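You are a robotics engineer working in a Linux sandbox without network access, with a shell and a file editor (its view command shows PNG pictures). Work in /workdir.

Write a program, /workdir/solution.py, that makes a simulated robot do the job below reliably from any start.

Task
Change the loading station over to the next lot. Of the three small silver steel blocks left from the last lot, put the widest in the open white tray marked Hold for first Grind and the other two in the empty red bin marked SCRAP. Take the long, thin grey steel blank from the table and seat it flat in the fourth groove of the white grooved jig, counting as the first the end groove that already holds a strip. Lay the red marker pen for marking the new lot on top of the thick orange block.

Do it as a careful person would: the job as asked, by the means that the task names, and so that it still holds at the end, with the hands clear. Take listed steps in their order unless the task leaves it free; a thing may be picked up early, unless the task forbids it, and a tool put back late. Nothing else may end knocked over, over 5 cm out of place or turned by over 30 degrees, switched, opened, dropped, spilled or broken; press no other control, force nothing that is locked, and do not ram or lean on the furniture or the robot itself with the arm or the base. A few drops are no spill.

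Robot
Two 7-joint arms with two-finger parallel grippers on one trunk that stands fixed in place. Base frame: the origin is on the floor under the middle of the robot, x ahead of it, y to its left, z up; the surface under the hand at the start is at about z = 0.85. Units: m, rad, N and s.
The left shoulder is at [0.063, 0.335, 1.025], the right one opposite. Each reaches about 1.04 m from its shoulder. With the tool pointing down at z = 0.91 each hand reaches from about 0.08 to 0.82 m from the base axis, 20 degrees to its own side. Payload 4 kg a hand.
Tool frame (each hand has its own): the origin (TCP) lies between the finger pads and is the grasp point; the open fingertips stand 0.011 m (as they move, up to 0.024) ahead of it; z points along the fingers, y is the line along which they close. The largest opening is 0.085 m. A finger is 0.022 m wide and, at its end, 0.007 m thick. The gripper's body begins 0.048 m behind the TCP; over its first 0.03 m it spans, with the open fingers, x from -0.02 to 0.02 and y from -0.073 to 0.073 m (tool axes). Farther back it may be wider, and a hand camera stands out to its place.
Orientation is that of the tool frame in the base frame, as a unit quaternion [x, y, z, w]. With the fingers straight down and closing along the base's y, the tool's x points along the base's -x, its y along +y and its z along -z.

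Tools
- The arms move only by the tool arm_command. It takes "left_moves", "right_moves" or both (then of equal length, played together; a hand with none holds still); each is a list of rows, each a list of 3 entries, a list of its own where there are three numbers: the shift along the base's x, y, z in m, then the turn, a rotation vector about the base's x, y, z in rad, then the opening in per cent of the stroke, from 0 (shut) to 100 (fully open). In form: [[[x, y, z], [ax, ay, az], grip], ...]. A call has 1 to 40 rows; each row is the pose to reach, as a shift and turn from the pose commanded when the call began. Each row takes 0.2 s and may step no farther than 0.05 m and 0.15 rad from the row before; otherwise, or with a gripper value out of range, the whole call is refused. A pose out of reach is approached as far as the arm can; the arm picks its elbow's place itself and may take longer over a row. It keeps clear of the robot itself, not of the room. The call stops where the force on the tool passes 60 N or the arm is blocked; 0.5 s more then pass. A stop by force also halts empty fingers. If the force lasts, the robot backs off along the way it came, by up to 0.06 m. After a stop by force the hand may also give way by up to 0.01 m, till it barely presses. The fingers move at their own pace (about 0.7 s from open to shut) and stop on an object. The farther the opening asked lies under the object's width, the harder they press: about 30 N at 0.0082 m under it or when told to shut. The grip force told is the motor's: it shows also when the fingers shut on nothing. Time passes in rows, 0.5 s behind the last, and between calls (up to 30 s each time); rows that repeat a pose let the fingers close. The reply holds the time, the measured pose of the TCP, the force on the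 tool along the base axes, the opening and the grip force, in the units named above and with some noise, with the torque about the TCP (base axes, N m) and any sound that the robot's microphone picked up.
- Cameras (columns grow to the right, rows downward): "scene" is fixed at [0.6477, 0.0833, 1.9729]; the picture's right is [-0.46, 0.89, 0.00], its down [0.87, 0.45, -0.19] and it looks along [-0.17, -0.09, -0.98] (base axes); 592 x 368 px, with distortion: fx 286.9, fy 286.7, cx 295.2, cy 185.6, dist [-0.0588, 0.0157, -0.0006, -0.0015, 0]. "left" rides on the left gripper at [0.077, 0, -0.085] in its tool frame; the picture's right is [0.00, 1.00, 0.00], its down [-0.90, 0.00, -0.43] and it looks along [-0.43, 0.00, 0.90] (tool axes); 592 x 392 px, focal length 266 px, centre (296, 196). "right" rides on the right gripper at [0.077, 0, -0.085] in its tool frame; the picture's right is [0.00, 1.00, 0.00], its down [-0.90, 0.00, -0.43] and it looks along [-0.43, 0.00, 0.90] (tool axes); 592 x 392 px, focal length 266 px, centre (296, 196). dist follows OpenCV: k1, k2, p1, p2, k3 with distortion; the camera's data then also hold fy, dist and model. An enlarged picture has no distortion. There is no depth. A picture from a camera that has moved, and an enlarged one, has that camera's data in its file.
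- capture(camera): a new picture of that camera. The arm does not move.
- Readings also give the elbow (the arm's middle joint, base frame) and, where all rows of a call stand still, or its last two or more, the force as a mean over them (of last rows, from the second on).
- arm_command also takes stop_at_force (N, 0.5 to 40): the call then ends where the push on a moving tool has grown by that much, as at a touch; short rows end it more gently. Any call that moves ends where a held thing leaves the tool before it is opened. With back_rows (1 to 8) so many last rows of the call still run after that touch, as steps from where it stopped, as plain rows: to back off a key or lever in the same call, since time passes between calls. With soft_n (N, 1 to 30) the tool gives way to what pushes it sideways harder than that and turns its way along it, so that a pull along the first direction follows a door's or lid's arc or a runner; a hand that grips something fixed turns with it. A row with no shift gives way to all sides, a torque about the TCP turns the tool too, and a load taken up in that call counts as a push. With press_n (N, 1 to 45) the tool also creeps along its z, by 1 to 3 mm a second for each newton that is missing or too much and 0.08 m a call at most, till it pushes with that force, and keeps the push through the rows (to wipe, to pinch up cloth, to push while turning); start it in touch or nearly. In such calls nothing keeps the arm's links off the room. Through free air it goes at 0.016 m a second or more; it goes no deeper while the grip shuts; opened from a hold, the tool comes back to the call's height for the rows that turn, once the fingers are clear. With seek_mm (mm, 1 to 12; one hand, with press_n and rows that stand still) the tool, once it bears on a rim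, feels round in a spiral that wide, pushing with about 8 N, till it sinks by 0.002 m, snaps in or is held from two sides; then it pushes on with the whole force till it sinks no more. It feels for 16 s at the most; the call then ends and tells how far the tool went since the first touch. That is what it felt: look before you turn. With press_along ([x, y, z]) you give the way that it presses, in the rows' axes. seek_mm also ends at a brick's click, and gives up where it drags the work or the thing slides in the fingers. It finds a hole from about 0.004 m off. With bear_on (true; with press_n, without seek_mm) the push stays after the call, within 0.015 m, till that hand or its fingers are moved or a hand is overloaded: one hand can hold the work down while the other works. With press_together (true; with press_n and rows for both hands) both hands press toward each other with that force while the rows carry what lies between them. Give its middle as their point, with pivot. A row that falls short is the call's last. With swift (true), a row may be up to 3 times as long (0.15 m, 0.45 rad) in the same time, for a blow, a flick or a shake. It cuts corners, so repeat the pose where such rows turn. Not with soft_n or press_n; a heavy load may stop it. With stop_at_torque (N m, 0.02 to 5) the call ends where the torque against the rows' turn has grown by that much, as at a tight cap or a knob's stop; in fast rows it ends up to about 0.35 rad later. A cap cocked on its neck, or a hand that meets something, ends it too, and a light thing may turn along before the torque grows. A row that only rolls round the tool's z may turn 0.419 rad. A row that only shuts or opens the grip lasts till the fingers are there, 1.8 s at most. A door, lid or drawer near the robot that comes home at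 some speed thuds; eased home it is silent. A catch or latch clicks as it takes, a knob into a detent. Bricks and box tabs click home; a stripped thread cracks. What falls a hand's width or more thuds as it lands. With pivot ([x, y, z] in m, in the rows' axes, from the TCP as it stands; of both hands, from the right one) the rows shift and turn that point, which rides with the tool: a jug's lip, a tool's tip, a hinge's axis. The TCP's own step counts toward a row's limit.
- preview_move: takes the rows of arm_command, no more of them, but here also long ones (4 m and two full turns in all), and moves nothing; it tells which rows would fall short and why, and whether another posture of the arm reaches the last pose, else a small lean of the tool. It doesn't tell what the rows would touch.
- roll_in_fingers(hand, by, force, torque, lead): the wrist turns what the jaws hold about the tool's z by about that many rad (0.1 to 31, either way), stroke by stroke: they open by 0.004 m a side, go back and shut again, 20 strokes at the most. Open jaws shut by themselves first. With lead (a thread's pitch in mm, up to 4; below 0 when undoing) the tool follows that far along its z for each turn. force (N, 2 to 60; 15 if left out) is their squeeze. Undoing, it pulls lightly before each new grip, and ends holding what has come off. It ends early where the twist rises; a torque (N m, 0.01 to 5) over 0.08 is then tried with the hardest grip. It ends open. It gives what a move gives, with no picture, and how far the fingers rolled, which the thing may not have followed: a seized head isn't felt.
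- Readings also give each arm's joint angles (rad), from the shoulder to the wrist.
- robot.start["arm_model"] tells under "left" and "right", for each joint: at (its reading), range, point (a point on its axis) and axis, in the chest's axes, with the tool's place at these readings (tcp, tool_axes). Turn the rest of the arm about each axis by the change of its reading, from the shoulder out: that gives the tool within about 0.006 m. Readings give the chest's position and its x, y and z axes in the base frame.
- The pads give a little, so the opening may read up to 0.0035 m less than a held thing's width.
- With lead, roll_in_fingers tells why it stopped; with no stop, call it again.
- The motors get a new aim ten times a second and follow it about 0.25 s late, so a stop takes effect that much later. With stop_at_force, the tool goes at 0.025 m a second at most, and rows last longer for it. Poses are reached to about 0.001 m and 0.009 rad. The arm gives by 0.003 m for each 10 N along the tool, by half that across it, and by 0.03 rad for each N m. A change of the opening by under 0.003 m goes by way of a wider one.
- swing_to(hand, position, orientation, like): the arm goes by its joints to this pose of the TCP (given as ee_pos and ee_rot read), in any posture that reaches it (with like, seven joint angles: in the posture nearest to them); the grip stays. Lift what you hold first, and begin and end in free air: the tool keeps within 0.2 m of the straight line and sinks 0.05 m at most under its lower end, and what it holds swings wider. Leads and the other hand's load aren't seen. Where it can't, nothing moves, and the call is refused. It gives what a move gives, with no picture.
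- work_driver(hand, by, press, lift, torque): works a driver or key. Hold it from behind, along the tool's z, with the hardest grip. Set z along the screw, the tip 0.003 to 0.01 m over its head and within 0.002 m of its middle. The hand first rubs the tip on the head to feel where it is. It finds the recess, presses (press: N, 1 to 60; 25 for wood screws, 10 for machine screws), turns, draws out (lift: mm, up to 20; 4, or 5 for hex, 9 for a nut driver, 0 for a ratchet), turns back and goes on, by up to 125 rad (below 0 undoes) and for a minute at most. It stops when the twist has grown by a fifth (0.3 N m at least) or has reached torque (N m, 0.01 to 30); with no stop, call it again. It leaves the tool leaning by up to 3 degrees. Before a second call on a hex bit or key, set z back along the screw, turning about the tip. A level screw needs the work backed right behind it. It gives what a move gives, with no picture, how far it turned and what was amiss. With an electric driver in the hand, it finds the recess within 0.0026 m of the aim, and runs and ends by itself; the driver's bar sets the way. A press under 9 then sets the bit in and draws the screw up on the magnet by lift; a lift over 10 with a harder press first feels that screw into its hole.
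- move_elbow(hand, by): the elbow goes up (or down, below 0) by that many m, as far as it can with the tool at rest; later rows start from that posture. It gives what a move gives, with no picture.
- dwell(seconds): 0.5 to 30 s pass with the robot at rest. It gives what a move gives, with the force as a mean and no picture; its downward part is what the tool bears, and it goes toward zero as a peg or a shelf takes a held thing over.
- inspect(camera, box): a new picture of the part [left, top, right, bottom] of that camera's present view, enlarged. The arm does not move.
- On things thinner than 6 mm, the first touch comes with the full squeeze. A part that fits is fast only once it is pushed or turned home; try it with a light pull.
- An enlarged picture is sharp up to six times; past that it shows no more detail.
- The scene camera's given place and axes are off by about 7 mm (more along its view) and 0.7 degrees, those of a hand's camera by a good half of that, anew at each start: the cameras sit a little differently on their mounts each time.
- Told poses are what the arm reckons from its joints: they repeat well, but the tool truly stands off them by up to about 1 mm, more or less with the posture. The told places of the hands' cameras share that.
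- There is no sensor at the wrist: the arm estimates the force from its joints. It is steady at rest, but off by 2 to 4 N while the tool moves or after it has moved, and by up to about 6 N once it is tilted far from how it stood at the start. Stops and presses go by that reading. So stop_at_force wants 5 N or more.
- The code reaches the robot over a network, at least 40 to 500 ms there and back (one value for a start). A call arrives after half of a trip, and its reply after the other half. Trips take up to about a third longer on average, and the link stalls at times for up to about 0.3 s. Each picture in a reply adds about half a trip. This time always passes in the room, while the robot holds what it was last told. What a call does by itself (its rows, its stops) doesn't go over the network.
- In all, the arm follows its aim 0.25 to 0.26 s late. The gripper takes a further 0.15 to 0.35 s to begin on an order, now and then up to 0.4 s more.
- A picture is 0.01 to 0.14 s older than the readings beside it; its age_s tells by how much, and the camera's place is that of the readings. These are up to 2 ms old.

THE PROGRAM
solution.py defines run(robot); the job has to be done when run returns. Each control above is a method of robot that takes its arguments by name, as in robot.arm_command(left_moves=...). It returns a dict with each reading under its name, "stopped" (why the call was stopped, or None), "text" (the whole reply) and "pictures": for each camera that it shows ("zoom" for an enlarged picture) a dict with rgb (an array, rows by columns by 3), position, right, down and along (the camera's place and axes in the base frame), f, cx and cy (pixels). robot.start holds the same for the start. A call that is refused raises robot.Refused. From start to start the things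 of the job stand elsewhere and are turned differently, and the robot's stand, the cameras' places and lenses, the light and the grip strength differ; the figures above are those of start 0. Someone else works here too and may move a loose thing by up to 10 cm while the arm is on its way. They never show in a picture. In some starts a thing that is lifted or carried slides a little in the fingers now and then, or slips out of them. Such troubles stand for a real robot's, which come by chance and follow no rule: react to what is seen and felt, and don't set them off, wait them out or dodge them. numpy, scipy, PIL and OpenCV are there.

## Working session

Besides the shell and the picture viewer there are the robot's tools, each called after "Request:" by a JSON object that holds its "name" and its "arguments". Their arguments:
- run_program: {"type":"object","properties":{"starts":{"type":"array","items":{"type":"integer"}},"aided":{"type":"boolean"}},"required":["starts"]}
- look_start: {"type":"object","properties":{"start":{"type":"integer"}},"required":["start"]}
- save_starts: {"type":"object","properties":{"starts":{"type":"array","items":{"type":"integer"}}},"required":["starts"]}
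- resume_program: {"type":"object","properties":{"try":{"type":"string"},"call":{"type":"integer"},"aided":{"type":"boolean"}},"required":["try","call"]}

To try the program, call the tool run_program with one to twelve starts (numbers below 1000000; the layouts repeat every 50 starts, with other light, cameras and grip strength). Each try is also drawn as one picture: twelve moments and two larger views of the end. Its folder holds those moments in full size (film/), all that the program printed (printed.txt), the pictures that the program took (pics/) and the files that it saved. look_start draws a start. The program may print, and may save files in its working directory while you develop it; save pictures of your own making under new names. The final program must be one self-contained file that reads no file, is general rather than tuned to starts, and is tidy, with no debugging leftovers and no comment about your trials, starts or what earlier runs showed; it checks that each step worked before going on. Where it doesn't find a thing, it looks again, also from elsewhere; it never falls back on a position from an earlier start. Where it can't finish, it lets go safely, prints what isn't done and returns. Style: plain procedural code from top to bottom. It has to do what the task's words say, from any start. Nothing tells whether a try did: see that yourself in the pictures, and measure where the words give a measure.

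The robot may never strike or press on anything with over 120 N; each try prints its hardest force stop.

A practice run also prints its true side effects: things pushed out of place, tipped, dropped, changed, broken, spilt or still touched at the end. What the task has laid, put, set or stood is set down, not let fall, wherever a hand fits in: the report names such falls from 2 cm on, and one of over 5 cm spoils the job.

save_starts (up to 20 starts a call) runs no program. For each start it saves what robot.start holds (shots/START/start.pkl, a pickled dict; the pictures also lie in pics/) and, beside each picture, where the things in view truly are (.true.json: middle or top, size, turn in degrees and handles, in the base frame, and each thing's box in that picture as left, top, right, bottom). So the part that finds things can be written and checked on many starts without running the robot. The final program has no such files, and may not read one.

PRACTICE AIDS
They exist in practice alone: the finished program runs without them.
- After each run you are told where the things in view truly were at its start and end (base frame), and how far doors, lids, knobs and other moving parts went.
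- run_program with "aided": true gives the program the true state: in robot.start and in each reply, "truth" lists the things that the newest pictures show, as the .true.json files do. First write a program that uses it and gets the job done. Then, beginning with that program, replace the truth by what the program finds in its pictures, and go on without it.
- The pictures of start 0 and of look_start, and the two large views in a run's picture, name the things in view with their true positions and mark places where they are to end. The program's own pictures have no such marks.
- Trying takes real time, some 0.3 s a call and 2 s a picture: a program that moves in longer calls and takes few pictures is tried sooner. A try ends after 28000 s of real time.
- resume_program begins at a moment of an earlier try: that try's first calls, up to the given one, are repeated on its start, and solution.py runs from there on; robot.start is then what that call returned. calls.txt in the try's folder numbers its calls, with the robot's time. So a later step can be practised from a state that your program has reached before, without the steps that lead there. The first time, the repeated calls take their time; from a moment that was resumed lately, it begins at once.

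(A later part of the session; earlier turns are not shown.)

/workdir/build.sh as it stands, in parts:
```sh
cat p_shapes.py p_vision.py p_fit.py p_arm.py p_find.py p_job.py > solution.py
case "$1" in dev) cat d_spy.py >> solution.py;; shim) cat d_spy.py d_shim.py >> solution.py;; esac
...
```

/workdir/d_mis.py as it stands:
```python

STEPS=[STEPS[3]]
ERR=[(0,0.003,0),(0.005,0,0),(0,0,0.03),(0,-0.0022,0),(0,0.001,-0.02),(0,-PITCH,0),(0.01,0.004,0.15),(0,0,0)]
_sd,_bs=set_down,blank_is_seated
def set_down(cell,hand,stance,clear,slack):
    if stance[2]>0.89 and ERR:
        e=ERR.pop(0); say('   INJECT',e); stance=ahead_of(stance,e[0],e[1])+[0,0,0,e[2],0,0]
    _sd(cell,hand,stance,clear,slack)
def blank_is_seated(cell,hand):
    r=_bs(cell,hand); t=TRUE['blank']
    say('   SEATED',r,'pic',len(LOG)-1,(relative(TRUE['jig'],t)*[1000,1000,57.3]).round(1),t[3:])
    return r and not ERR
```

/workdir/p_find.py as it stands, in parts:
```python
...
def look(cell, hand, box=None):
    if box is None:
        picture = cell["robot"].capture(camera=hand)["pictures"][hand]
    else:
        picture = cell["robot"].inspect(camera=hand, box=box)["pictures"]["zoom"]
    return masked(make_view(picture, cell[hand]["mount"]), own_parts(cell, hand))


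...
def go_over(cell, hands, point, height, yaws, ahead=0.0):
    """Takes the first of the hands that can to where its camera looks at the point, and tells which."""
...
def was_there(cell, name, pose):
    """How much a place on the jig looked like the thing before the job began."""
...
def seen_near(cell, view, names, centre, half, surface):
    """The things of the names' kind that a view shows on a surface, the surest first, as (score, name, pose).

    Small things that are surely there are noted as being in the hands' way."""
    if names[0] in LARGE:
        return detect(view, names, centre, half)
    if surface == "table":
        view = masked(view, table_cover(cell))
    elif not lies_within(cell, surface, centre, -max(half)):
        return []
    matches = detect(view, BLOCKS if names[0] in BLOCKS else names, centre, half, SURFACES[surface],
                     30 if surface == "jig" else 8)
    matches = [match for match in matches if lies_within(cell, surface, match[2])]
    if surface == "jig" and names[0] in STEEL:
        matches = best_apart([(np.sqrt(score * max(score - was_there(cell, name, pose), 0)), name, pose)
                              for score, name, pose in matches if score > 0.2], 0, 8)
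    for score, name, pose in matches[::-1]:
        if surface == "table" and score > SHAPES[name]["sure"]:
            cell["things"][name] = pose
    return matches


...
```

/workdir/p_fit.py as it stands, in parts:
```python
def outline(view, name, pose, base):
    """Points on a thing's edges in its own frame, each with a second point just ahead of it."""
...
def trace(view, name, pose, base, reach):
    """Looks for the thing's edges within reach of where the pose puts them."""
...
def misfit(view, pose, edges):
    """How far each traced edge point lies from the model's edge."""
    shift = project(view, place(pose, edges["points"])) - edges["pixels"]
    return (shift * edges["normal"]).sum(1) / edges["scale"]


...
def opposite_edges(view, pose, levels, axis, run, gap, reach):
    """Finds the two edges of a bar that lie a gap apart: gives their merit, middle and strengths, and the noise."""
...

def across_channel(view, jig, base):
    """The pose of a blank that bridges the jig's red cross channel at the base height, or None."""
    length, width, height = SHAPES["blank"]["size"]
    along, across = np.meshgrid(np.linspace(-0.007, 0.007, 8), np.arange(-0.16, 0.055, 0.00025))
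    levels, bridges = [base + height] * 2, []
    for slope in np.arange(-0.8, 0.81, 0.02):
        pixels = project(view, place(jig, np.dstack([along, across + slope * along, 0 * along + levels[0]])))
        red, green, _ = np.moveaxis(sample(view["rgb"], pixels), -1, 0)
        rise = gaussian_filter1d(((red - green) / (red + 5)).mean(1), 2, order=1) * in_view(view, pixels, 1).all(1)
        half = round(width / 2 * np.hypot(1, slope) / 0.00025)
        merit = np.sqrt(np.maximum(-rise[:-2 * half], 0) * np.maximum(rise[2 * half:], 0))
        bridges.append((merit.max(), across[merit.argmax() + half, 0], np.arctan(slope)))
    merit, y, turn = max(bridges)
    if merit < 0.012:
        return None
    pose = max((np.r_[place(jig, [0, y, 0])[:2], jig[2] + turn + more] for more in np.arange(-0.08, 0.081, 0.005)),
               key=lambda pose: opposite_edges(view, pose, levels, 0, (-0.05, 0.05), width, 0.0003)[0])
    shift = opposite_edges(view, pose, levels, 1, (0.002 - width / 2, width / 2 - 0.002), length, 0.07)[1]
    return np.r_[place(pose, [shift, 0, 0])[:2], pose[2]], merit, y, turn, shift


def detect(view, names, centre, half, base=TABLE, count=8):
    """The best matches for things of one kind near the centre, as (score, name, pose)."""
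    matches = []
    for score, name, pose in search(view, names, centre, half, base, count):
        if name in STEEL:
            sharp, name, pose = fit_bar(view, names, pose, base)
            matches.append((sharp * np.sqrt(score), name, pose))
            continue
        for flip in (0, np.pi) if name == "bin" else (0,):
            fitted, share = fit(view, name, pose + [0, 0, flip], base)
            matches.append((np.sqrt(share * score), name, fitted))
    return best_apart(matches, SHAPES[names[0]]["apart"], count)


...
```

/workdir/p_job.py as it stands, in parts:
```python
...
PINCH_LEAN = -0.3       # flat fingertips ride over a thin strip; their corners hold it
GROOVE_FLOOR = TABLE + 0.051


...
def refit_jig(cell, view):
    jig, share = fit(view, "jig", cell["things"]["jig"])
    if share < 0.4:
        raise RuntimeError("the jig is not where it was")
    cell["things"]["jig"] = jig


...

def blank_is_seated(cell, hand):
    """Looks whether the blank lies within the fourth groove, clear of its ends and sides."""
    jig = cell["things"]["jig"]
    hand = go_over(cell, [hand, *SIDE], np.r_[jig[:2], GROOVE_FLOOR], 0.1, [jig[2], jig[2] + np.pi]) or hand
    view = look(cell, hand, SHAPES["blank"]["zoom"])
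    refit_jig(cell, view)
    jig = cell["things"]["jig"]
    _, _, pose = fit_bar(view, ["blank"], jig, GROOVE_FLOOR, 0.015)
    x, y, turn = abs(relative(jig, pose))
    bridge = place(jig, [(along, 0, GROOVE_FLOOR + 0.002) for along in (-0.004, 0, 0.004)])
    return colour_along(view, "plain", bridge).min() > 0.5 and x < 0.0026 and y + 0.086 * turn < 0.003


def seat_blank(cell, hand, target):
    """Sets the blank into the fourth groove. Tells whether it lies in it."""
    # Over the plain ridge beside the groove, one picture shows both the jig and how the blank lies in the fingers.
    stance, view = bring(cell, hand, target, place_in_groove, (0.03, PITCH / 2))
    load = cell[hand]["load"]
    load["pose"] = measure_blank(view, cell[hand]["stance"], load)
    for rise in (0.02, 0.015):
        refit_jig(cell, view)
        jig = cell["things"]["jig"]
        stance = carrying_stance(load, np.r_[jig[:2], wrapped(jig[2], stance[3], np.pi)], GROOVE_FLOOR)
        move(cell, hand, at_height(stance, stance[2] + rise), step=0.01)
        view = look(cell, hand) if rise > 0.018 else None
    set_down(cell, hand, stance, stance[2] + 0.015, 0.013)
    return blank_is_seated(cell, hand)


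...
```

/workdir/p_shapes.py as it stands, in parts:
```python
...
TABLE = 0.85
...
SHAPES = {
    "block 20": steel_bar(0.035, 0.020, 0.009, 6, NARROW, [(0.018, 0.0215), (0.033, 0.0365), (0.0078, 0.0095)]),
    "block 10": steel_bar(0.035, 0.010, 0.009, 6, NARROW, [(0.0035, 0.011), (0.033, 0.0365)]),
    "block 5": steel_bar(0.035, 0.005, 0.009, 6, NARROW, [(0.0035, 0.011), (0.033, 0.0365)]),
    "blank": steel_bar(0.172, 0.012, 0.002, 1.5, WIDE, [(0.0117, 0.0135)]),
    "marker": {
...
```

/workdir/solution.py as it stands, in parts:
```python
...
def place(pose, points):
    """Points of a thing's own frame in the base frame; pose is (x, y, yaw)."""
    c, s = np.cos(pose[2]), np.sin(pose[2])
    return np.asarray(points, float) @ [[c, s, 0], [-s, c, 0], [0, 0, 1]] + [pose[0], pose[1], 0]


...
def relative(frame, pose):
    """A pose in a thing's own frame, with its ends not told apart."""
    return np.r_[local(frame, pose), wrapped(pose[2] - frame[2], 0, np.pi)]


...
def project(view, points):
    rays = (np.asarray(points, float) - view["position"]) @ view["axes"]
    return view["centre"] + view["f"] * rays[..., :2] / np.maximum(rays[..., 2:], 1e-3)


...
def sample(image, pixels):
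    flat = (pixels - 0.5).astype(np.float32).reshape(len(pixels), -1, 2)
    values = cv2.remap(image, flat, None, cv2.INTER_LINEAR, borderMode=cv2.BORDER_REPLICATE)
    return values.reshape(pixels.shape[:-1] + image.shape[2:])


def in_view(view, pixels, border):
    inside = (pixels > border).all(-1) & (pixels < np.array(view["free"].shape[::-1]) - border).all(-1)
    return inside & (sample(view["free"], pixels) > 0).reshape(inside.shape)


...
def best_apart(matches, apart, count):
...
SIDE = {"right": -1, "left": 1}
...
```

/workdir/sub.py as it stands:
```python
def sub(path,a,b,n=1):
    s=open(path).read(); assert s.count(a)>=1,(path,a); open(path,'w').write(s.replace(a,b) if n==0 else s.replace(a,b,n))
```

```bash
cd /workdir && python - <<'EOF'
from sub import sub
s=open('p_fit.py').read()
a=s.index('def across_channel'); b=s.index('def detect(view')
s=s[:a]+'''def across_channel(view, jig):
    """The pose of a blank that bridges the jig's red cross channel, or None."""
    (length, width, height), step = SHAPES["blank"]["size"], 0.00025
    along, across = np.meshgrid(np.linspace(-0.007, 0.007, 8), np.arange(-0.16, 0.055, step))
    levels, bridges = [GROOVE_FLOOR + height] * 2, []
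    for slope in np.arange(-0.8, 0.81, 0.02):
        pixels = project(view, place(jig, np.dstack([along, across + slope * along, 0 * along + levels[0]])))
        red, green, _ = np.moveaxis(sample(view["rgb"], pixels), -1, 0)
        rise = gaussian_filter1d(((red - green) / (red + 5)).mean(1), 2, order=1) * in_view(view, pixels, 1).all(1)
        half = round(width / 2 * np.hypot(1, slope) / step)
        merit = np.sqrt(np.maximum(-rise[:-2 * half], 0) * np.maximum(rise[2 * half:], 0))
        bridges.append((merit.max(), across[merit.argmax() + half, 0], np.arctan(slope)))
    merit, y, turn = max(bridges)
    if merit < 0.015:
        return None
    pose = max((np.r_[place(jig, [0, y, 0])[:2], jig[2] + turn + more] for more in np.arange(-0.08, 0.081, 0.004)),
               key=lambda pose: opposite_edges(view, pose, levels, 0, (-0.06, 0.06), width, 0.0003)[0])
    shift = opposite_edges(view, pose, levels, 1, (0.002 - width / 2, width / 2 - 0.002), length, 0.03)[1]
    return np.r_[place(pose, [shift, 0, 0])[:2], pose[2]]


'''+s[b:]
open('p_fit.py','w').write(s)
sub('p_job.py','GROOVE_FLOOR = TABLE + 0.051\n','')
sub('p_shapes.py','PITCH = ','GROOVE_FLOOR = TABLE + 0.051\nPITCH = ')
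sub('p_find.py','''        matches = best_apart([(np.sqrt(score * max(score - was_there(cell, name, pose), 0)), name, pose)
                              for score, name, pose in matches if score > 0.2], 0, 8)
''','''        matches = [(np.sqrt(score * max(score - was_there(cell, name, pose), 0)), name, pose)
                   for score, name, pose in matches if score > 0.2]
        bridge = across_channel(view, cell["things"]["jig"]) if "blank" in names else None
        if bridge is not None:
            matches = [(0.6, "blank", bridge)] + [match for match in matches if match[0] > 0.6]
        matches = best_apart(matches, 0, 8)
''')
s=open('p_job.py').read()
a=s.index('def blank_is_seated'); b=s.index('def seat_blank')
s=s[:a]+'''def blank_is_seated(cell, hand):
    """Looks whether the blank lies along the fourth groove and covers no part of its rim."""
    jig = cell["things"]["jig"]
    hand = go_over(cell, [hand, *SIDE], np.r_[jig[:2], GROOVE_FLOOR], 0.1, [jig[2], jig[2] + np.pi]) or hand
    view = look(cell, hand, [92, 10, 500, 280])
    refit_jig(cell, view)
    jig = cell["things"]["jig"]
    pose = across_channel(view, jig)
    if pose is None or abs(relative(jig, pose)) @ [0, 1, SHAPES["blank"]["size"][0] / 2] > 0.0032:
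        return False
    edges = trace(view, "jig", jig, TABLE, 0.002)
    shown, whole = edges["points"][abs(misfit(view, jig, edges)) < 0.0008], outline(view, "jig", jig, TABLE)[0]
    return all((abs(shown[:, 1]) < half).sum() > 0.85 * (abs(whole[:, 1]) < half).sum() for half in (0.006, 0.008))


'''+s[b:]
open('p_job.py','w').write(s)
EOF
./build.sh dev && cat d_mis.py >> solution.py; grep -h "seen \['blank'\] on table" -B1 runs/02[0-5]*/say.txt | grep -A1 look_closely | grep seen | cut -c1-110
```

```text
   seen ['blank'] on table 1.7s: 0.80 blank [0.336, 0.003, 1.789] err 0.0,-1.9mm 0.5deg | 0.21 blank [0.312, -
   seen ['blank'] on table 1.4s: 0.84 blank [0.351, 0.014, 1.574] err 0.4,-1.7mm 0.2deg | 0.25 blank [0.33, -0
   seen ['blank'] on table 1.5s: 0.78 blank [0.351, 0.015, 1.574] err 0.3,-1.5mm 0.2deg | 0.22 blank [0.323, -
   seen ['blank'] on table 1.7s: 0.83 blank [0.337, 0.017, 1.687] err 0.5,-1.8mm 0.7deg | 0.17 blank [0.312, 0
   seen ['blank'] on table 1.5s: 0.82 blank [0.353, 0.015, 1.571] err -215.4,178.9mm -89.0deg | 0.32 blank [0.
   seen ['blank'] on table 1.8s: 0.61 blank [0.361, -0.078, 2.33] err -1.0,-1.2mm 0.5deg | 0.26 blank [0.371, 
   seen ['blank'] on table 1.0s: 0.18 blank [0.704, -0.016, 1.306] err -30.8,-350.9mm -15.2deg | 0.15 blank [0
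   seen ['blank'] on table 1.4s: 0.24 blank [0.351, -0.001, 1.571] err -15.5,1.5mm -0.0deg | 0.24 blank [0.323
   seen ['blank'] on table 1.4s: 
   seen ['blank'] on table 1.9s: 0.17 blank [0.327, 0.475, 1.516] err 459.7,26.1mm -3.2deg | 0.13 blank [0.299
   seen ['blank'] on table 1.5s: 0.21 blank [0.348, -0.121, -0.012] err -135.5,4.6mm 89.3deg | 0.19 blank [0.3
   seen ['blank'] on table 1.4s: 0.29 blank [0.388, 0.068, 2.999] err 52.7,-35.4mm 81.8deg | 0.22 blank [0.351
   seen ['blank'] on table 1.6s: 0.77 blank [0.352, 0.015, 1.571] err -0.5,0.8mm 0.0deg | 0.26 blank [0.352, 0
   seen ['blank'] on table 1.5s: 0.75 blank [0.351, 0.014, 1.568] err -0.7,2.0mm -0.2deg | 0.20 blank [0.33, -
   seen ['blank'] on table 1.7s: 0.24 blank [0.352, 0.041, 1.571] err 26.0,1.5mm -0.0deg | 0.19 blank [0.318, 
   seen ['blank'] on table 1.6s: 0.26 blank [0.351, 0.032, 1.565] err 16.8,1.5mm -0.3deg | 0.23 blank [0.437, 
   seen ['blank'] on table 1.8s: 0.83 blank [0.38, 0.271, 1.044] err -0.0,-0.9mm -0.2deg | 0.20 blank [0.387, 
   seen ['blank'] on table 1.3s: 0.74 blank [0.333, -0.003, 1.827] err -0.1,0.3mm 0.7deg | 0.13 blank [0.34, -
   seen ['blank'] on table 1.6s: 0.85 blank [0.337, 0.003, 1.792] err 0.2,-1.4mm 0.7deg | 0.32 blank [0.388, 0
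   seen ['blank'] on table 1.9s: 0.79 blank [0.378, 0.27, 1.05] err -0.9,0.1mm 0.2deg | 0.18 blank [0.359, 0.2
   seen ['blank'] on table 1.5s: 0.83 blank [0.263, 0.0, 1.681] err 1.0,0.2mm -0.7deg | 0.32 blank [0.333, 0.0
   seen ['blank'] on table 1.6s: 0.74 blank [0.315, -0.073, 1.556] err 0.9,-0.8mm 0.2deg | 0.21 blank [0.33, -
   seen ['blank'] on table 1.5s: 0.24 blank [0.377, -0.016, 2.874] err 160.3,-170.3mm -15.3deg | 0.21 blank [0
   seen ['blank'] on table 1.1s: 0.19 blank [0.707, -0.026, 1.289] err -169.6,-159.8mm 73.8deg | 0.17 blank [0
   seen ['blank'] on table 1.7s: 0.17 blank [0.298, -0.364, 1.489] err 238.7,178.4mm 85.3deg
   seen ['blank'] on table 1.8s: 0.15 blank [0.299, -0.357, 1.481] err 238.2,171.1mm 84.8deg
   seen ['blank'] on table 1.9s: 0.16 blank [0.458, 0.069, 3.034] err 78.6,-254.9mm -6.2deg | 0.15 blank [0.42
   seen ['blank'] on table 1.7s: 0.20 blank [0.581, 0.091, 0.716] err -43.8,-277.4mm 41.0deg | 0.17 blank [0.5
   seen ['blank'] on table 1.7s: 0.23 blank [0.704, 0.015, 1.684] err -167.0,-200.8mm -83.5deg | 0.21 blank [0
   seen ['blank'] on table 1.6s: 0.82 blank [0.245, 0.082, 1.617] err -0.2,-1.8mm 0.7deg | 0.27 blank [0.289, 
   seen ['blank'] on table 1.6s: 0.31 blank [0.239, -0.289, 0.143] err 146.6,202.3mm 8.2deg | 0.28 blank [0.23
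   seen ['blank'] on table 1.4s: 0.28 blank [0.232, -0.305, 0.32] err 154.3,218.3mm 18.3deg | 0.28 blank [0.26
   seen ['blank'] on table 1.6s: 0.24 blank [0.233, 0.183, 2.827] err 153.5,-269.8mm -18.0deg | 0.16 blank [0.
   seen ['blank'] on table 1.6s: 0.14 blank [0.399, 0.181, 0.413] err -13.2,-268.3mm 23.7deg | 0.13 blank [0.4
   seen ['blank'] on table 1.5s: 0.37 blank [0.24, -0.288, 0.137] err 145.9,201.4mm 7.8deg | 0.26 blank [0.24,
   seen ['blank'] on table 1.4s: 0.35 blank [0.237, -0.291, 0.154] err 148.6,204.5mm 8.8deg | 0.24 blank [0.23
   seen ['blank'] on table 1.5s: 0.31 blank [0.239, -0.282, 3.142] err 146.5,194.7mm -0.0deg | 0.29 blank [0.2
   seen ['blank'] on table 1.5s: 0.30 blank [0.233, -0.303, 0.294] err 153.3,216.1mm 16.8deg | 0.28 blank [0.2
   seen ['blank'] on table 1.1s: 0.21 blank [0.206, -0.168, 0.826] err 179.6,81.2mm 47.3deg | 0.17 blank [0.21
   seen ['blank'] on table 1.4s: 0.27 blank [0.234, -0.269, 2.926] err 152.2,181.6mm -12.3deg | 0.25 blank [0.
   seen ['blank'] on table 1.1s: 0.16 blank [0.22, -0.159, 0.652] err 165.8,72.1mm 37.3deg | 0.15 blank [0.275
   seen ['blank'] on table 1.8s: 0.29 blank [0.237, 0.152, 0.326] err 148.8,-239.4mm 18.7deg | 0.29 blank [0.2
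   seen ['blank'] on table 1.9s: 0.28 blank [0.234, 0.183, 2.825] err 152.2,-269.6mm -18.2deg | 0.24 blank [0.
   seen ['blank'] on table 2.1s: 0.19 blank [0.239, 0.136, 3.156] err 147.2,-222.5mm 0.8deg | 0.18 blank [0.23
   seen ['blank'] on table 1.5s: 0.38 blank [0.239, -0.29, 0.157] err 146.5,203.2mm 9.0deg | 0.25 blank [0.24,
   seen ['blank'] on table 1.5s: 0.30 blank [0.225, -0.319, 0.483] err 160.7,231.7mm 27.7deg | 0.29 blank [0.2
   seen ['blank'] on table 1.8s: 0.39 blank [0.24, -0.289, 0.137] err 146.1,201.7mm 7.8deg | 0.31 blank [0.24,
   seen ['blank'] on table 1.6s: 0.33 blank [0.231, -0.304, 0.314] err 154.7,216.7mm 18.0deg | 0.30 blank [0.2
   seen ['blank'] on table 1.3s: 0.20 blank [0.198, -0.166, 0.78] err 187.6,78.7mm 44.7deg | 0.18 blank [0.205
   seen ['blank'] on table 1.3s: 0.30 blank [0.231, -0.309, 0.393] err 155.0,222.3mm 22.5deg | 0.22 blank [0.2
   seen ['blank'] on table 1.7s: 0.22 blank [0.23, -0.251, 2.714] err 155.9,163.9mm -24.5deg | 0.17 blank [0.2
   seen ['blank'] on table 1.4s: 0.27 blank [0.236, 0.152, 0.32] err 150.3,-239.3mm 18.3deg | 0.27 blank [0.23
   seen ['blank'] on table 1.7s: 0.28 blank [0.233, 0.182, 2.83] err 152.9,-269.4mm -17.8deg | 0.23 blank [0.2
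   seen ['blank'] on table 1.8s: 0.27 blank [0.235, 0.158, 0.256] err 150.6,-244.6mm 14.7deg | 0.27 blank [0.2
   seen ['blank'] on table 2.0s: 0.05 blank [0.155, 0.256, 1.574] err 230.5,-342.9mm -89.8deg
   seen ['blank'] on table 1.4s: 0.19 blank [0.414, 0.147, 2.88] err -28.2,-233.6mm -15.0deg | 0.19 blank [0.4
   seen ['blank'] on table 1.3s: 0.18 blank [0.385, 0.192, 0.474] err 1.4,-279.3mm 27.2deg | 0.17 blank [0.339
   seen ['blank'] on table 1.5s: 0.28 blank [0.43, 0.187, 2.868] err -44.3,-274.0mm -15.7deg | 0.23 blank [0.4
   seen ['blank'] on table 1.3s: 0.18 blank [0.344, 0.205, 1.353] err 42.0,-291.9mm 77.5deg | 0.17 blank [0.41
```

Request:
{"name": "run_program", "arguments": {"starts": [51,53], "aided": true}}

```text
start 51: the program ran to its end; ended at 579 s after 243 calls; force stops 0; side effects: none; picture: runs/027_start51/film.png
truly, at the start (base frame, m): gauge block middle [0.36, -0.125, 0.854], turned 114.0 degrees; scrap bin middle [0.71, -0.261, 0.907], turned 0.0 degrees; gauge block middle [0.358, -0.223, 0.854], turned 162.0 degrees; gauge block middle [0.631, 0.137, 0.854], turned -138.0 degrees; parts tray middle [0.824, 0.232, 0.876], turned -90.0 degrees; steel blank middle [0.316, -0.072, 0.851], turned -91.0 degrees; fourth jig groove top [0.536, -0.186, 0.9], turned -90.0 degrees; marker pen middle [0.536, 0.163, 0.859], turned -32.0 degrees; stop block middle [0.559, -0.009, 0.875], turned -90.0 degrees; ground strip middle [0.536, -0.08, 0.902], turned 0.0 degrees; loading jig middle [0.536, -0.206, 0.878], turned -90.0 degrees
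truly, at the end (base frame, m): gauge block middle [0.36, -0.125, 0.854], turned 114.0 degrees; scrap bin middle [0.71, -0.261, 0.907], turned 0.0 degrees; gauge block middle [0.358, -0.223, 0.854], turned 162.0 degrees; gauge block middle [0.631, 0.137, 0.854], turned -138.0 degrees; parts tray middle [0.824, 0.232, 0.876], turned -90.0 degrees; steel blank middle [0.536, -0.186, 0.902], turned 0.0 degrees; fourth jig groove top [0.536, -0.186, 0.9], turned -90.0 degrees; marker pen middle [0.536, 0.163, 0.859], turned -32.0 degrees; stop block middle [0.559, -0.009, 0.875], turned -90.0 degrees; acrylic frame middle [0.468, -0.662, 0.854], turned -92.0 degrees; plastic guide middle [0.47, -0.595, 0.86], turned -92.0 degrees; plastic spacer middle [0.456, -0.534, 0.862], turned -95.0 degrees; plastic spacer middle [0.466, -0.542, 0.86], turned -91.0 degrees; plastic spacer middle [0.457, -0.534, 0.86], turned -91.0 degrees; plastic spacer middle [0.465, -0.527, 0.86], turned -91.0 degrees; microfibre cloth middle [0.491, 0.569, 0.853], its own corners [[0.317, 0.73, 0.853], [0.332, 0.406, 0.854], [0.655, 0.415, 0.853], [0.64, 0.738, 0.855]], 100% lying open
truly, parts that move: line two start button slides from 0 (shut) to 4 (open) mm: -0 at the start, -0 to -0 on the way, -0 at the end; line two direction switch turns from -45 (shut) to 45 (open) degrees: 0 at the start, 0 to 0 on the way, 0 at the end

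start 53: the program ran to its end; ended at 865 s after 180 calls; force stops 0; side effects: none; picture: runs/027_start53/film.png
truly, at the start (base frame, m): gauge block middle [0.255, -0.103, 0.854], turned -29.0 degrees; scrap bin middle [0.596, -0.134, 0.907], turned -18.0 degrees; gauge block middle [0.307, -0.279, 0.854], turned 8.0 degrees; gauge block middle [0.437, 0.211, 0.854], turned -152.0 degrees; parts tray middle [0.674, 0.332, 0.876], turned -90.0 degrees; steel blank middle [0.243, 0.082, 0.851], turned 92.0 degrees; fourth jig groove top [0.386, -0.086, 0.9], turned -90.0 degrees; marker pen middle [0.346, 0.219, 0.859], turned 69.0 degrees; stop block middle [0.409, 0.091, 0.875], turned -90.0 degrees; loading jig middle [0.386, -0.106, 0.878], turned -90.0 degrees; ground strip middle [0.386, 0.02, 0.902], turned 0.0 degrees; line two start button middle [0.723, -0.132, 0.982], slid to -0.0 (shut 0.0, open 0.004); plastic guide middle [0.32, -0.393, 0.86], turned -91.0 degrees; plastic spacer middle [0.307, -0.411, 0.86], turned -91.0 degrees; plastic spacer middle [0.318, -0.419, 0.862], turned -95.0 degrees; plastic spacer middle [0.31, -0.419, 0.86], turned -91.0 degrees
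truly, at the end (base frame, m): gauge block middle [0.255, -0.103, 0.854], turned -29.0 degrees; scrap bin middle [0.587, -0.163, 0.907], turned -17.0 degrees; gauge block middle [0.307, -0.279, 0.854], turned 8.0 degrees; gauge block middle [0.437, 0.211, 0.854], turned -152.0 degrees; parts tray middle [0.674, 0.332, 0.876], turned -90.0 degrees; steel blank middle [0.386, -0.089, 0.907], turned 179.0 degrees; fourth jig groove top [0.386, -0.086, 0.9], turned -90.0 degrees; marker pen middle [0.346, 0.219, 0.859], turned 69.0 degrees; stop block middle [0.409, 0.091, 0.875], turned -90.0 degrees; microfibre cloth middle [0.341, 0.669, 0.853], its own corners [[0.167, 0.83, 0.853], [0.182, 0.506, 0.854], [0.505, 0.515, 0.853], [0.49, 0.838, 0.855]], 100% lying open; acrylic frame middle [0.318, -0.562, 0.854], turned -92.0 degrees; plastic guide middle [0.32, -0.495, 0.86], turned -92.0 degrees; parts tray middle [0.547, -0.746, 0.876], turned -92.0 degrees; plastic spacer middle [0.316, -0.442, 0.86], turned -91.0 degrees; plastic spacer middle [0.306, -0.434, 0.862], turned -95.0 degrees; plastic spacer middle [0.307, -0.434, 0.86], turned -91.0 degrees
truly, parts that move: line two start button slides from 0 (shut) to 4 (open) mm: -0 at the start, -0 to -0 on the way, -0 at the end; line one start button slides from 0 (shut) to 4 (open) mm: -0 at the start, -0 to -0 on the way, -0 at the end; line two direction switch turns from -45 (shut) to 45 (open) degrees: 0 at the start, 0 to 0 on the way, 0 at the end
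Not done: seat the blank in the fourth groove (found no blank).
```

```bash
cd /workdir; for d in runs/027*; do echo == $d; grep "INJECT\|SEATED\|TROUBLE\|HELD\|MOVED\|on jig" $d/say.txt | cut -c1-190 | head -60; done
```

```text
== runs/027_start51
   HELD [4.89 1.1  0.34] plan [3. 0. 0.] true [ 3.26 -0.05  0.88]
   INJECT (0, 0.003, 0)
   SEATED True pic 16 [ 1. -1.  0.] [0.901 0.903 0.   ]
   TROUBLE RESULT seat_blank False
   seen ['blank'] on jig 7.1s: 0.60 blank [0.536, -0.188, -0.0] err -0.9,-1.4mm -0.0deg
   seen ['blank'] on jig 4.9s: 0.60 blank [0.537, -0.189, -0.0] err -0.5,-1.7mm -0.0deg
   HELD [ 6.07 -1.27  0.34] plan [4.5 0.  0. ] true [6.22 0.14 0.  ]
   TROUBLE RuntimeError('it slipped out of the fingers')
   seen ['blank'] on jig 8.0s: 0.60 blank [0.552, -0.163, -0.016] err 2.3,-1.2mm 0.1deg
   seen ['blank'] on jig 4.8s: 0.63 blank [0.549, -0.164, 3.118] err -1.0,-2.1mm -0.3deg | 0.60 blank [0.553, -0.164, -0.024] err 2.9,-1.9mm -0.4deg
   TROUBLE RESULT still_there False
   HELD [16.23 -0.45  0.46] plan [16.6  0.   0. ] true [17.21  0.03  0.12]
   INJECT (0.005, 0, 0)
   SEATED False pic 28 [ 6.  0. -1.] [0.901 0.908 2.   ]
   TROUBLE RESULT seat_blank False
   seen ['blank'] on jig 6.6s: 0.60 blank [0.533, -0.187, -0.008] err -9.2,-1.0mm 0.5deg
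   seen ['blank'] on jig 4.3s: 0.60 blank [0.532, -0.187, -0.012] err -9.8,-0.7mm 0.3deg
   HELD [10.3  -0.42  0.34] plan [0.1 0.  0. ] true [10.97  0.68  0.23]
   INJECT (0, 0, 0.03)
   SEATED True pic 34 [-1.  0.  1.] [0.906 0.908 0.   ]
   TROUBLE RESULT seat_blank False
   seen ['blank'] on jig 7.7s: 0.60 blank [0.535, -0.187, 0.024] err -0.0,-1.2mm 0.4deg
   seen ['blank'] on jig 4.8s: 0.60 blank [0.532, -0.187, 0.02] err -3.0,-1.2mm 0.2deg
   HELD [ 2.23 -0.14 -0.57] plan [6. 0. 0.] true [ 2.41 -0.7  -0.12]
   INJECT (0, -0.0022, 0)
   SEATED True pic 40 [0. 1. 0.] [0.901 0.903 0.   ]
   TROUBLE RESULT seat_blank False
   seen ['blank'] on jig 8.2s: 0.60 blank [0.532, -0.186, -0.012] err -4.2,-0.7mm -0.7deg
   seen ['blank'] on jig 6.3s: 0.60 blank [0.535, -0.186, -0.004] err -1.2,-1.0mm -0.2deg
   HELD [ 2.72 -0.46  0.34] plan [2.9 0.  0. ] true [3.07 0.79 0.  ]
   INJECT (0, 0.001, -0.02)
   SEATED False pic 46 [ 0.  1. -2.] [0.906 0.908 0.   ]
   TROUBLE RESULT seat_blank False
   seen ['blank'] on jig 7.9s: 0.60 blank [0.535, -0.186, -0.032] err -1.1,-1.0mm 0.2deg
   seen ['blank'] on jig 4.6s: 0.60 blank [0.536, -0.186, -0.032] err 0.5,-1.0mm 0.2deg
   HELD [-0.22 -0.36  0.11] plan [4.4 0.  0. ] true [ 2.22  0.6  -0.23]
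   INJECT (0, -0.0355, 0)
   SEATED False pic 52 [  2. -35.   0.] [0.901 0.903 0.   ]
   TROUBLE RESULT seat_blank False
   seen ['blank'] on jig 7.7s: 0.60 blank [0.537, -0.222, -0.003] err -1.0,-1.3mm -0.2deg
   seen ['blank'] on jig 5.3s: 0.60 blank [0.537, -0.222, -0.003] err -1.3,-1.3mm -0.2deg
   HELD [ 1.44 -0.14 -0.69] plan [1.2 0.  0. ] true [-0.18 -0.39 -0.12]
   INJECT (0.01, 0.004, 0.15)
   SEATED False pic 58 [-9. -4.  9.] [0.906 0.908 0.   ]
   TROUBLE RESULT seat_blank False
   seen ['blank'] on jig 9.5s: 0.60 blank [0.522, -0.192, 0.165] err -5.7,-1.6mm 0.5deg
   seen ['blank'] on jig 6.0s: 0.60 blank [0.52, -0.192, 0.171] err -7.7,-1.0mm 0.8deg
   HELD [11.96  0.16  0.23] plan [18.4  0.   0. ] true [11.37 -0.64  0.12]
   INJECT (0, 0, 0)
   SEATED True pic 64 [0. 0. 0.] [0.901 0.903 0.   ]
== runs/027_start53
   MOVED bin [ 0.596 -0.134  1.257] [ 0.587 -0.163  1.274]
   seen ['blank'] on jig 6.3s: 
   HELD [2.54 1.38 0.11] plan [3. 0. 0.] true [ 2.87 -0.35 -0.46]
   INJECT (0, 0.003, 0)
   SEATED True pic 32 [ 0. -3.  0.] [ 0.901  0.908 27.   ]
   TROUBLE RESULT seat_blank False
   seen ['blank'] on jig 7.2s: 0.60 blank [0.389, -0.09, 0.006] err -2.7,1.1mm 0.3deg
   seen ['blank'] on jig 5.4s: 0.60 blank [0.394, -0.09, 0.006] err -8.4,0.8mm 0.3deg
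   TROUBLE RuntimeError('the fingers did not close on it')
   seen ['blank'] on jig 7.7s: 0.00 blank [0.385, -0.018, 0.006] err 2.4,-70.9mm 1.3deg | 0.00 blank [0.385, 0.016, 0.009] err 3.2,-105.2mm 1.5deg | 0.00 blank [0.385, -0.053, 0.006] err 1.5
   seen ['blank'] on jig 6.3s: 0.11 blank [0.411, -0.192, 3.142] err -26.8,102.3mm 1.0deg | 0.09 blank [0.407, -0.157, 3.142] err -22.6,67.2mm 1.0deg | 0.00 blank [0.477, -0.039, 1.577] err 
   seen ['blank'] on jig 6.7s: 0.22 blank [0.456, -0.051, 2.918] err -69.2,-39.4mm -11.8deg | 0.14 blank [0.395, -0.235, 1.385] err -11.2,146.1mm 80.3deg | 0.13 blank [0.479, -0.174, 1.577] 
   seen ['blank'] on jig 7.1s: 0.45 blank [0.396, -0.173, 1.58] err -11.4,83.8mm -88.5deg | 0.10 blank [0.384, -0.228, 0.006] err -0.0,138.8mm 1.3deg | 0.00 blank [0.382, -0.124, 0.006] err 
   seen ['blank'] on jig 4.4s: 0.00 blank [0.388, -0.192, 0.006] err -3.9,103.2mm 1.3deg | 0.00 blank [0.388, -0.123, 0.0] err -2.2,34.0mm 1.0deg | 0.00 blank [0.388, -0.227, 0.003] err -4.7
   seen ['blank'] on jig 6.8s: 0.06 blank [0.415, -0.012, 3.144] err -27.6,-77.0mm 1.2deg | 0.00 blank [0.385, 0.02, 0.0] err 2.9,-109.0mm 1.0deg | 0.00 blank [0.383, -0.016, 0.003] err 4.7,
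   seen ['blank'] on jig 6.0s: 
   seen ['blank'] on jig 5.8s: 0.00 blank [0.382, 0.025, 0.003] err 5.8,-113.9mm 1.2deg | 0.00 blank [0.336, 0.025, -0.003] err 51.7,-113.0mm 0.8deg
   seen ['blank'] on jig 0.0s: 
   seen ['blank'] on jig 7.9s: 0.15 blank [0.4, 0.033, 2.955] err -12.0,-122.4mm -9.7deg | 0.13 blank [0.48, -0.065, 1.524] err -93.2,-26.1mm 88.3deg | 0.00 blank [0.389, -0.018, 0.009] err 
   seen ['blank'] on jig 7.9s: 0.31 blank [0.313, -0.049, 0.003] err 73.8,-38.8mm 1.2deg | 0.13 blank [0.464, -0.084, 3.136] err -77.5,-6.0mm 0.7deg | 0.00 blank [0.388, 0.021, 0.003] err -0
   seen ['blank'] on jig 3.8s: 0.26 blank [0.313, -0.156, 0.0] err 71.8,68.1mm 1.0deg | 0.00 blank [0.295, -0.044, 1.577] err 91.6,-43.6mm -88.7deg | 0.00 blank [0.305, -0.064, 1.577] err 81
   seen ['blank'] on jig 7.2s: 0.24 blank [0.317, -0.159, 0.003] err 67.7,70.8mm 1.2deg | 0.18 blank [0.318, -0.229, 0.0] err 66.0,141.4mm 1.0deg | 0.18 blank [0.484, -0.065, 1.51] err -97.2
   seen ['blank'] on jig 3.3s: 0.24 blank [0.312, -0.055, 3.147] err 74.8,-32.8mm 1.3deg | 0.00 blank [0.305, -0.135, 1.574] err 80.0,47.6mm -88.8deg
   seen ['blank'] on jig 5.7s: 0.08 blank [0.294, -0.077, 1.574] err 91.8,-10.3mm -88.8deg | 0.00 blank [0.295, -0.045, 1.565] err 91.9,-42.5mm -89.3deg | 0.00 blank [0.295, -0.17, 1.574] er
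   seen ['blank'] on jig 6.2s: 0.19 blank [0.313, 0.002, 1.166] err 74.4,-89.3mm 67.8deg | 0.00 blank [0.294, -0.04, 1.571] err 92.9,-47.1mm -89.0deg | 0.00 blank [0.294, -0.072, 1.574] err 
   seen ['blank'] on jig 5.5s: 0.09 blank [0.44, 0.022, 0.591] err -52.5,-112.3mm 34.8deg | 0.00 blank [0.385, 0.02, 0.012] err 2.5,-109.5mm 1.7deg | 0.00 blank [0.388, 0.039, 2.918] err 0.7
   seen ['blank'] on jig 5.0s: 
   seen ['blank'] on jig 0.0s: 
```

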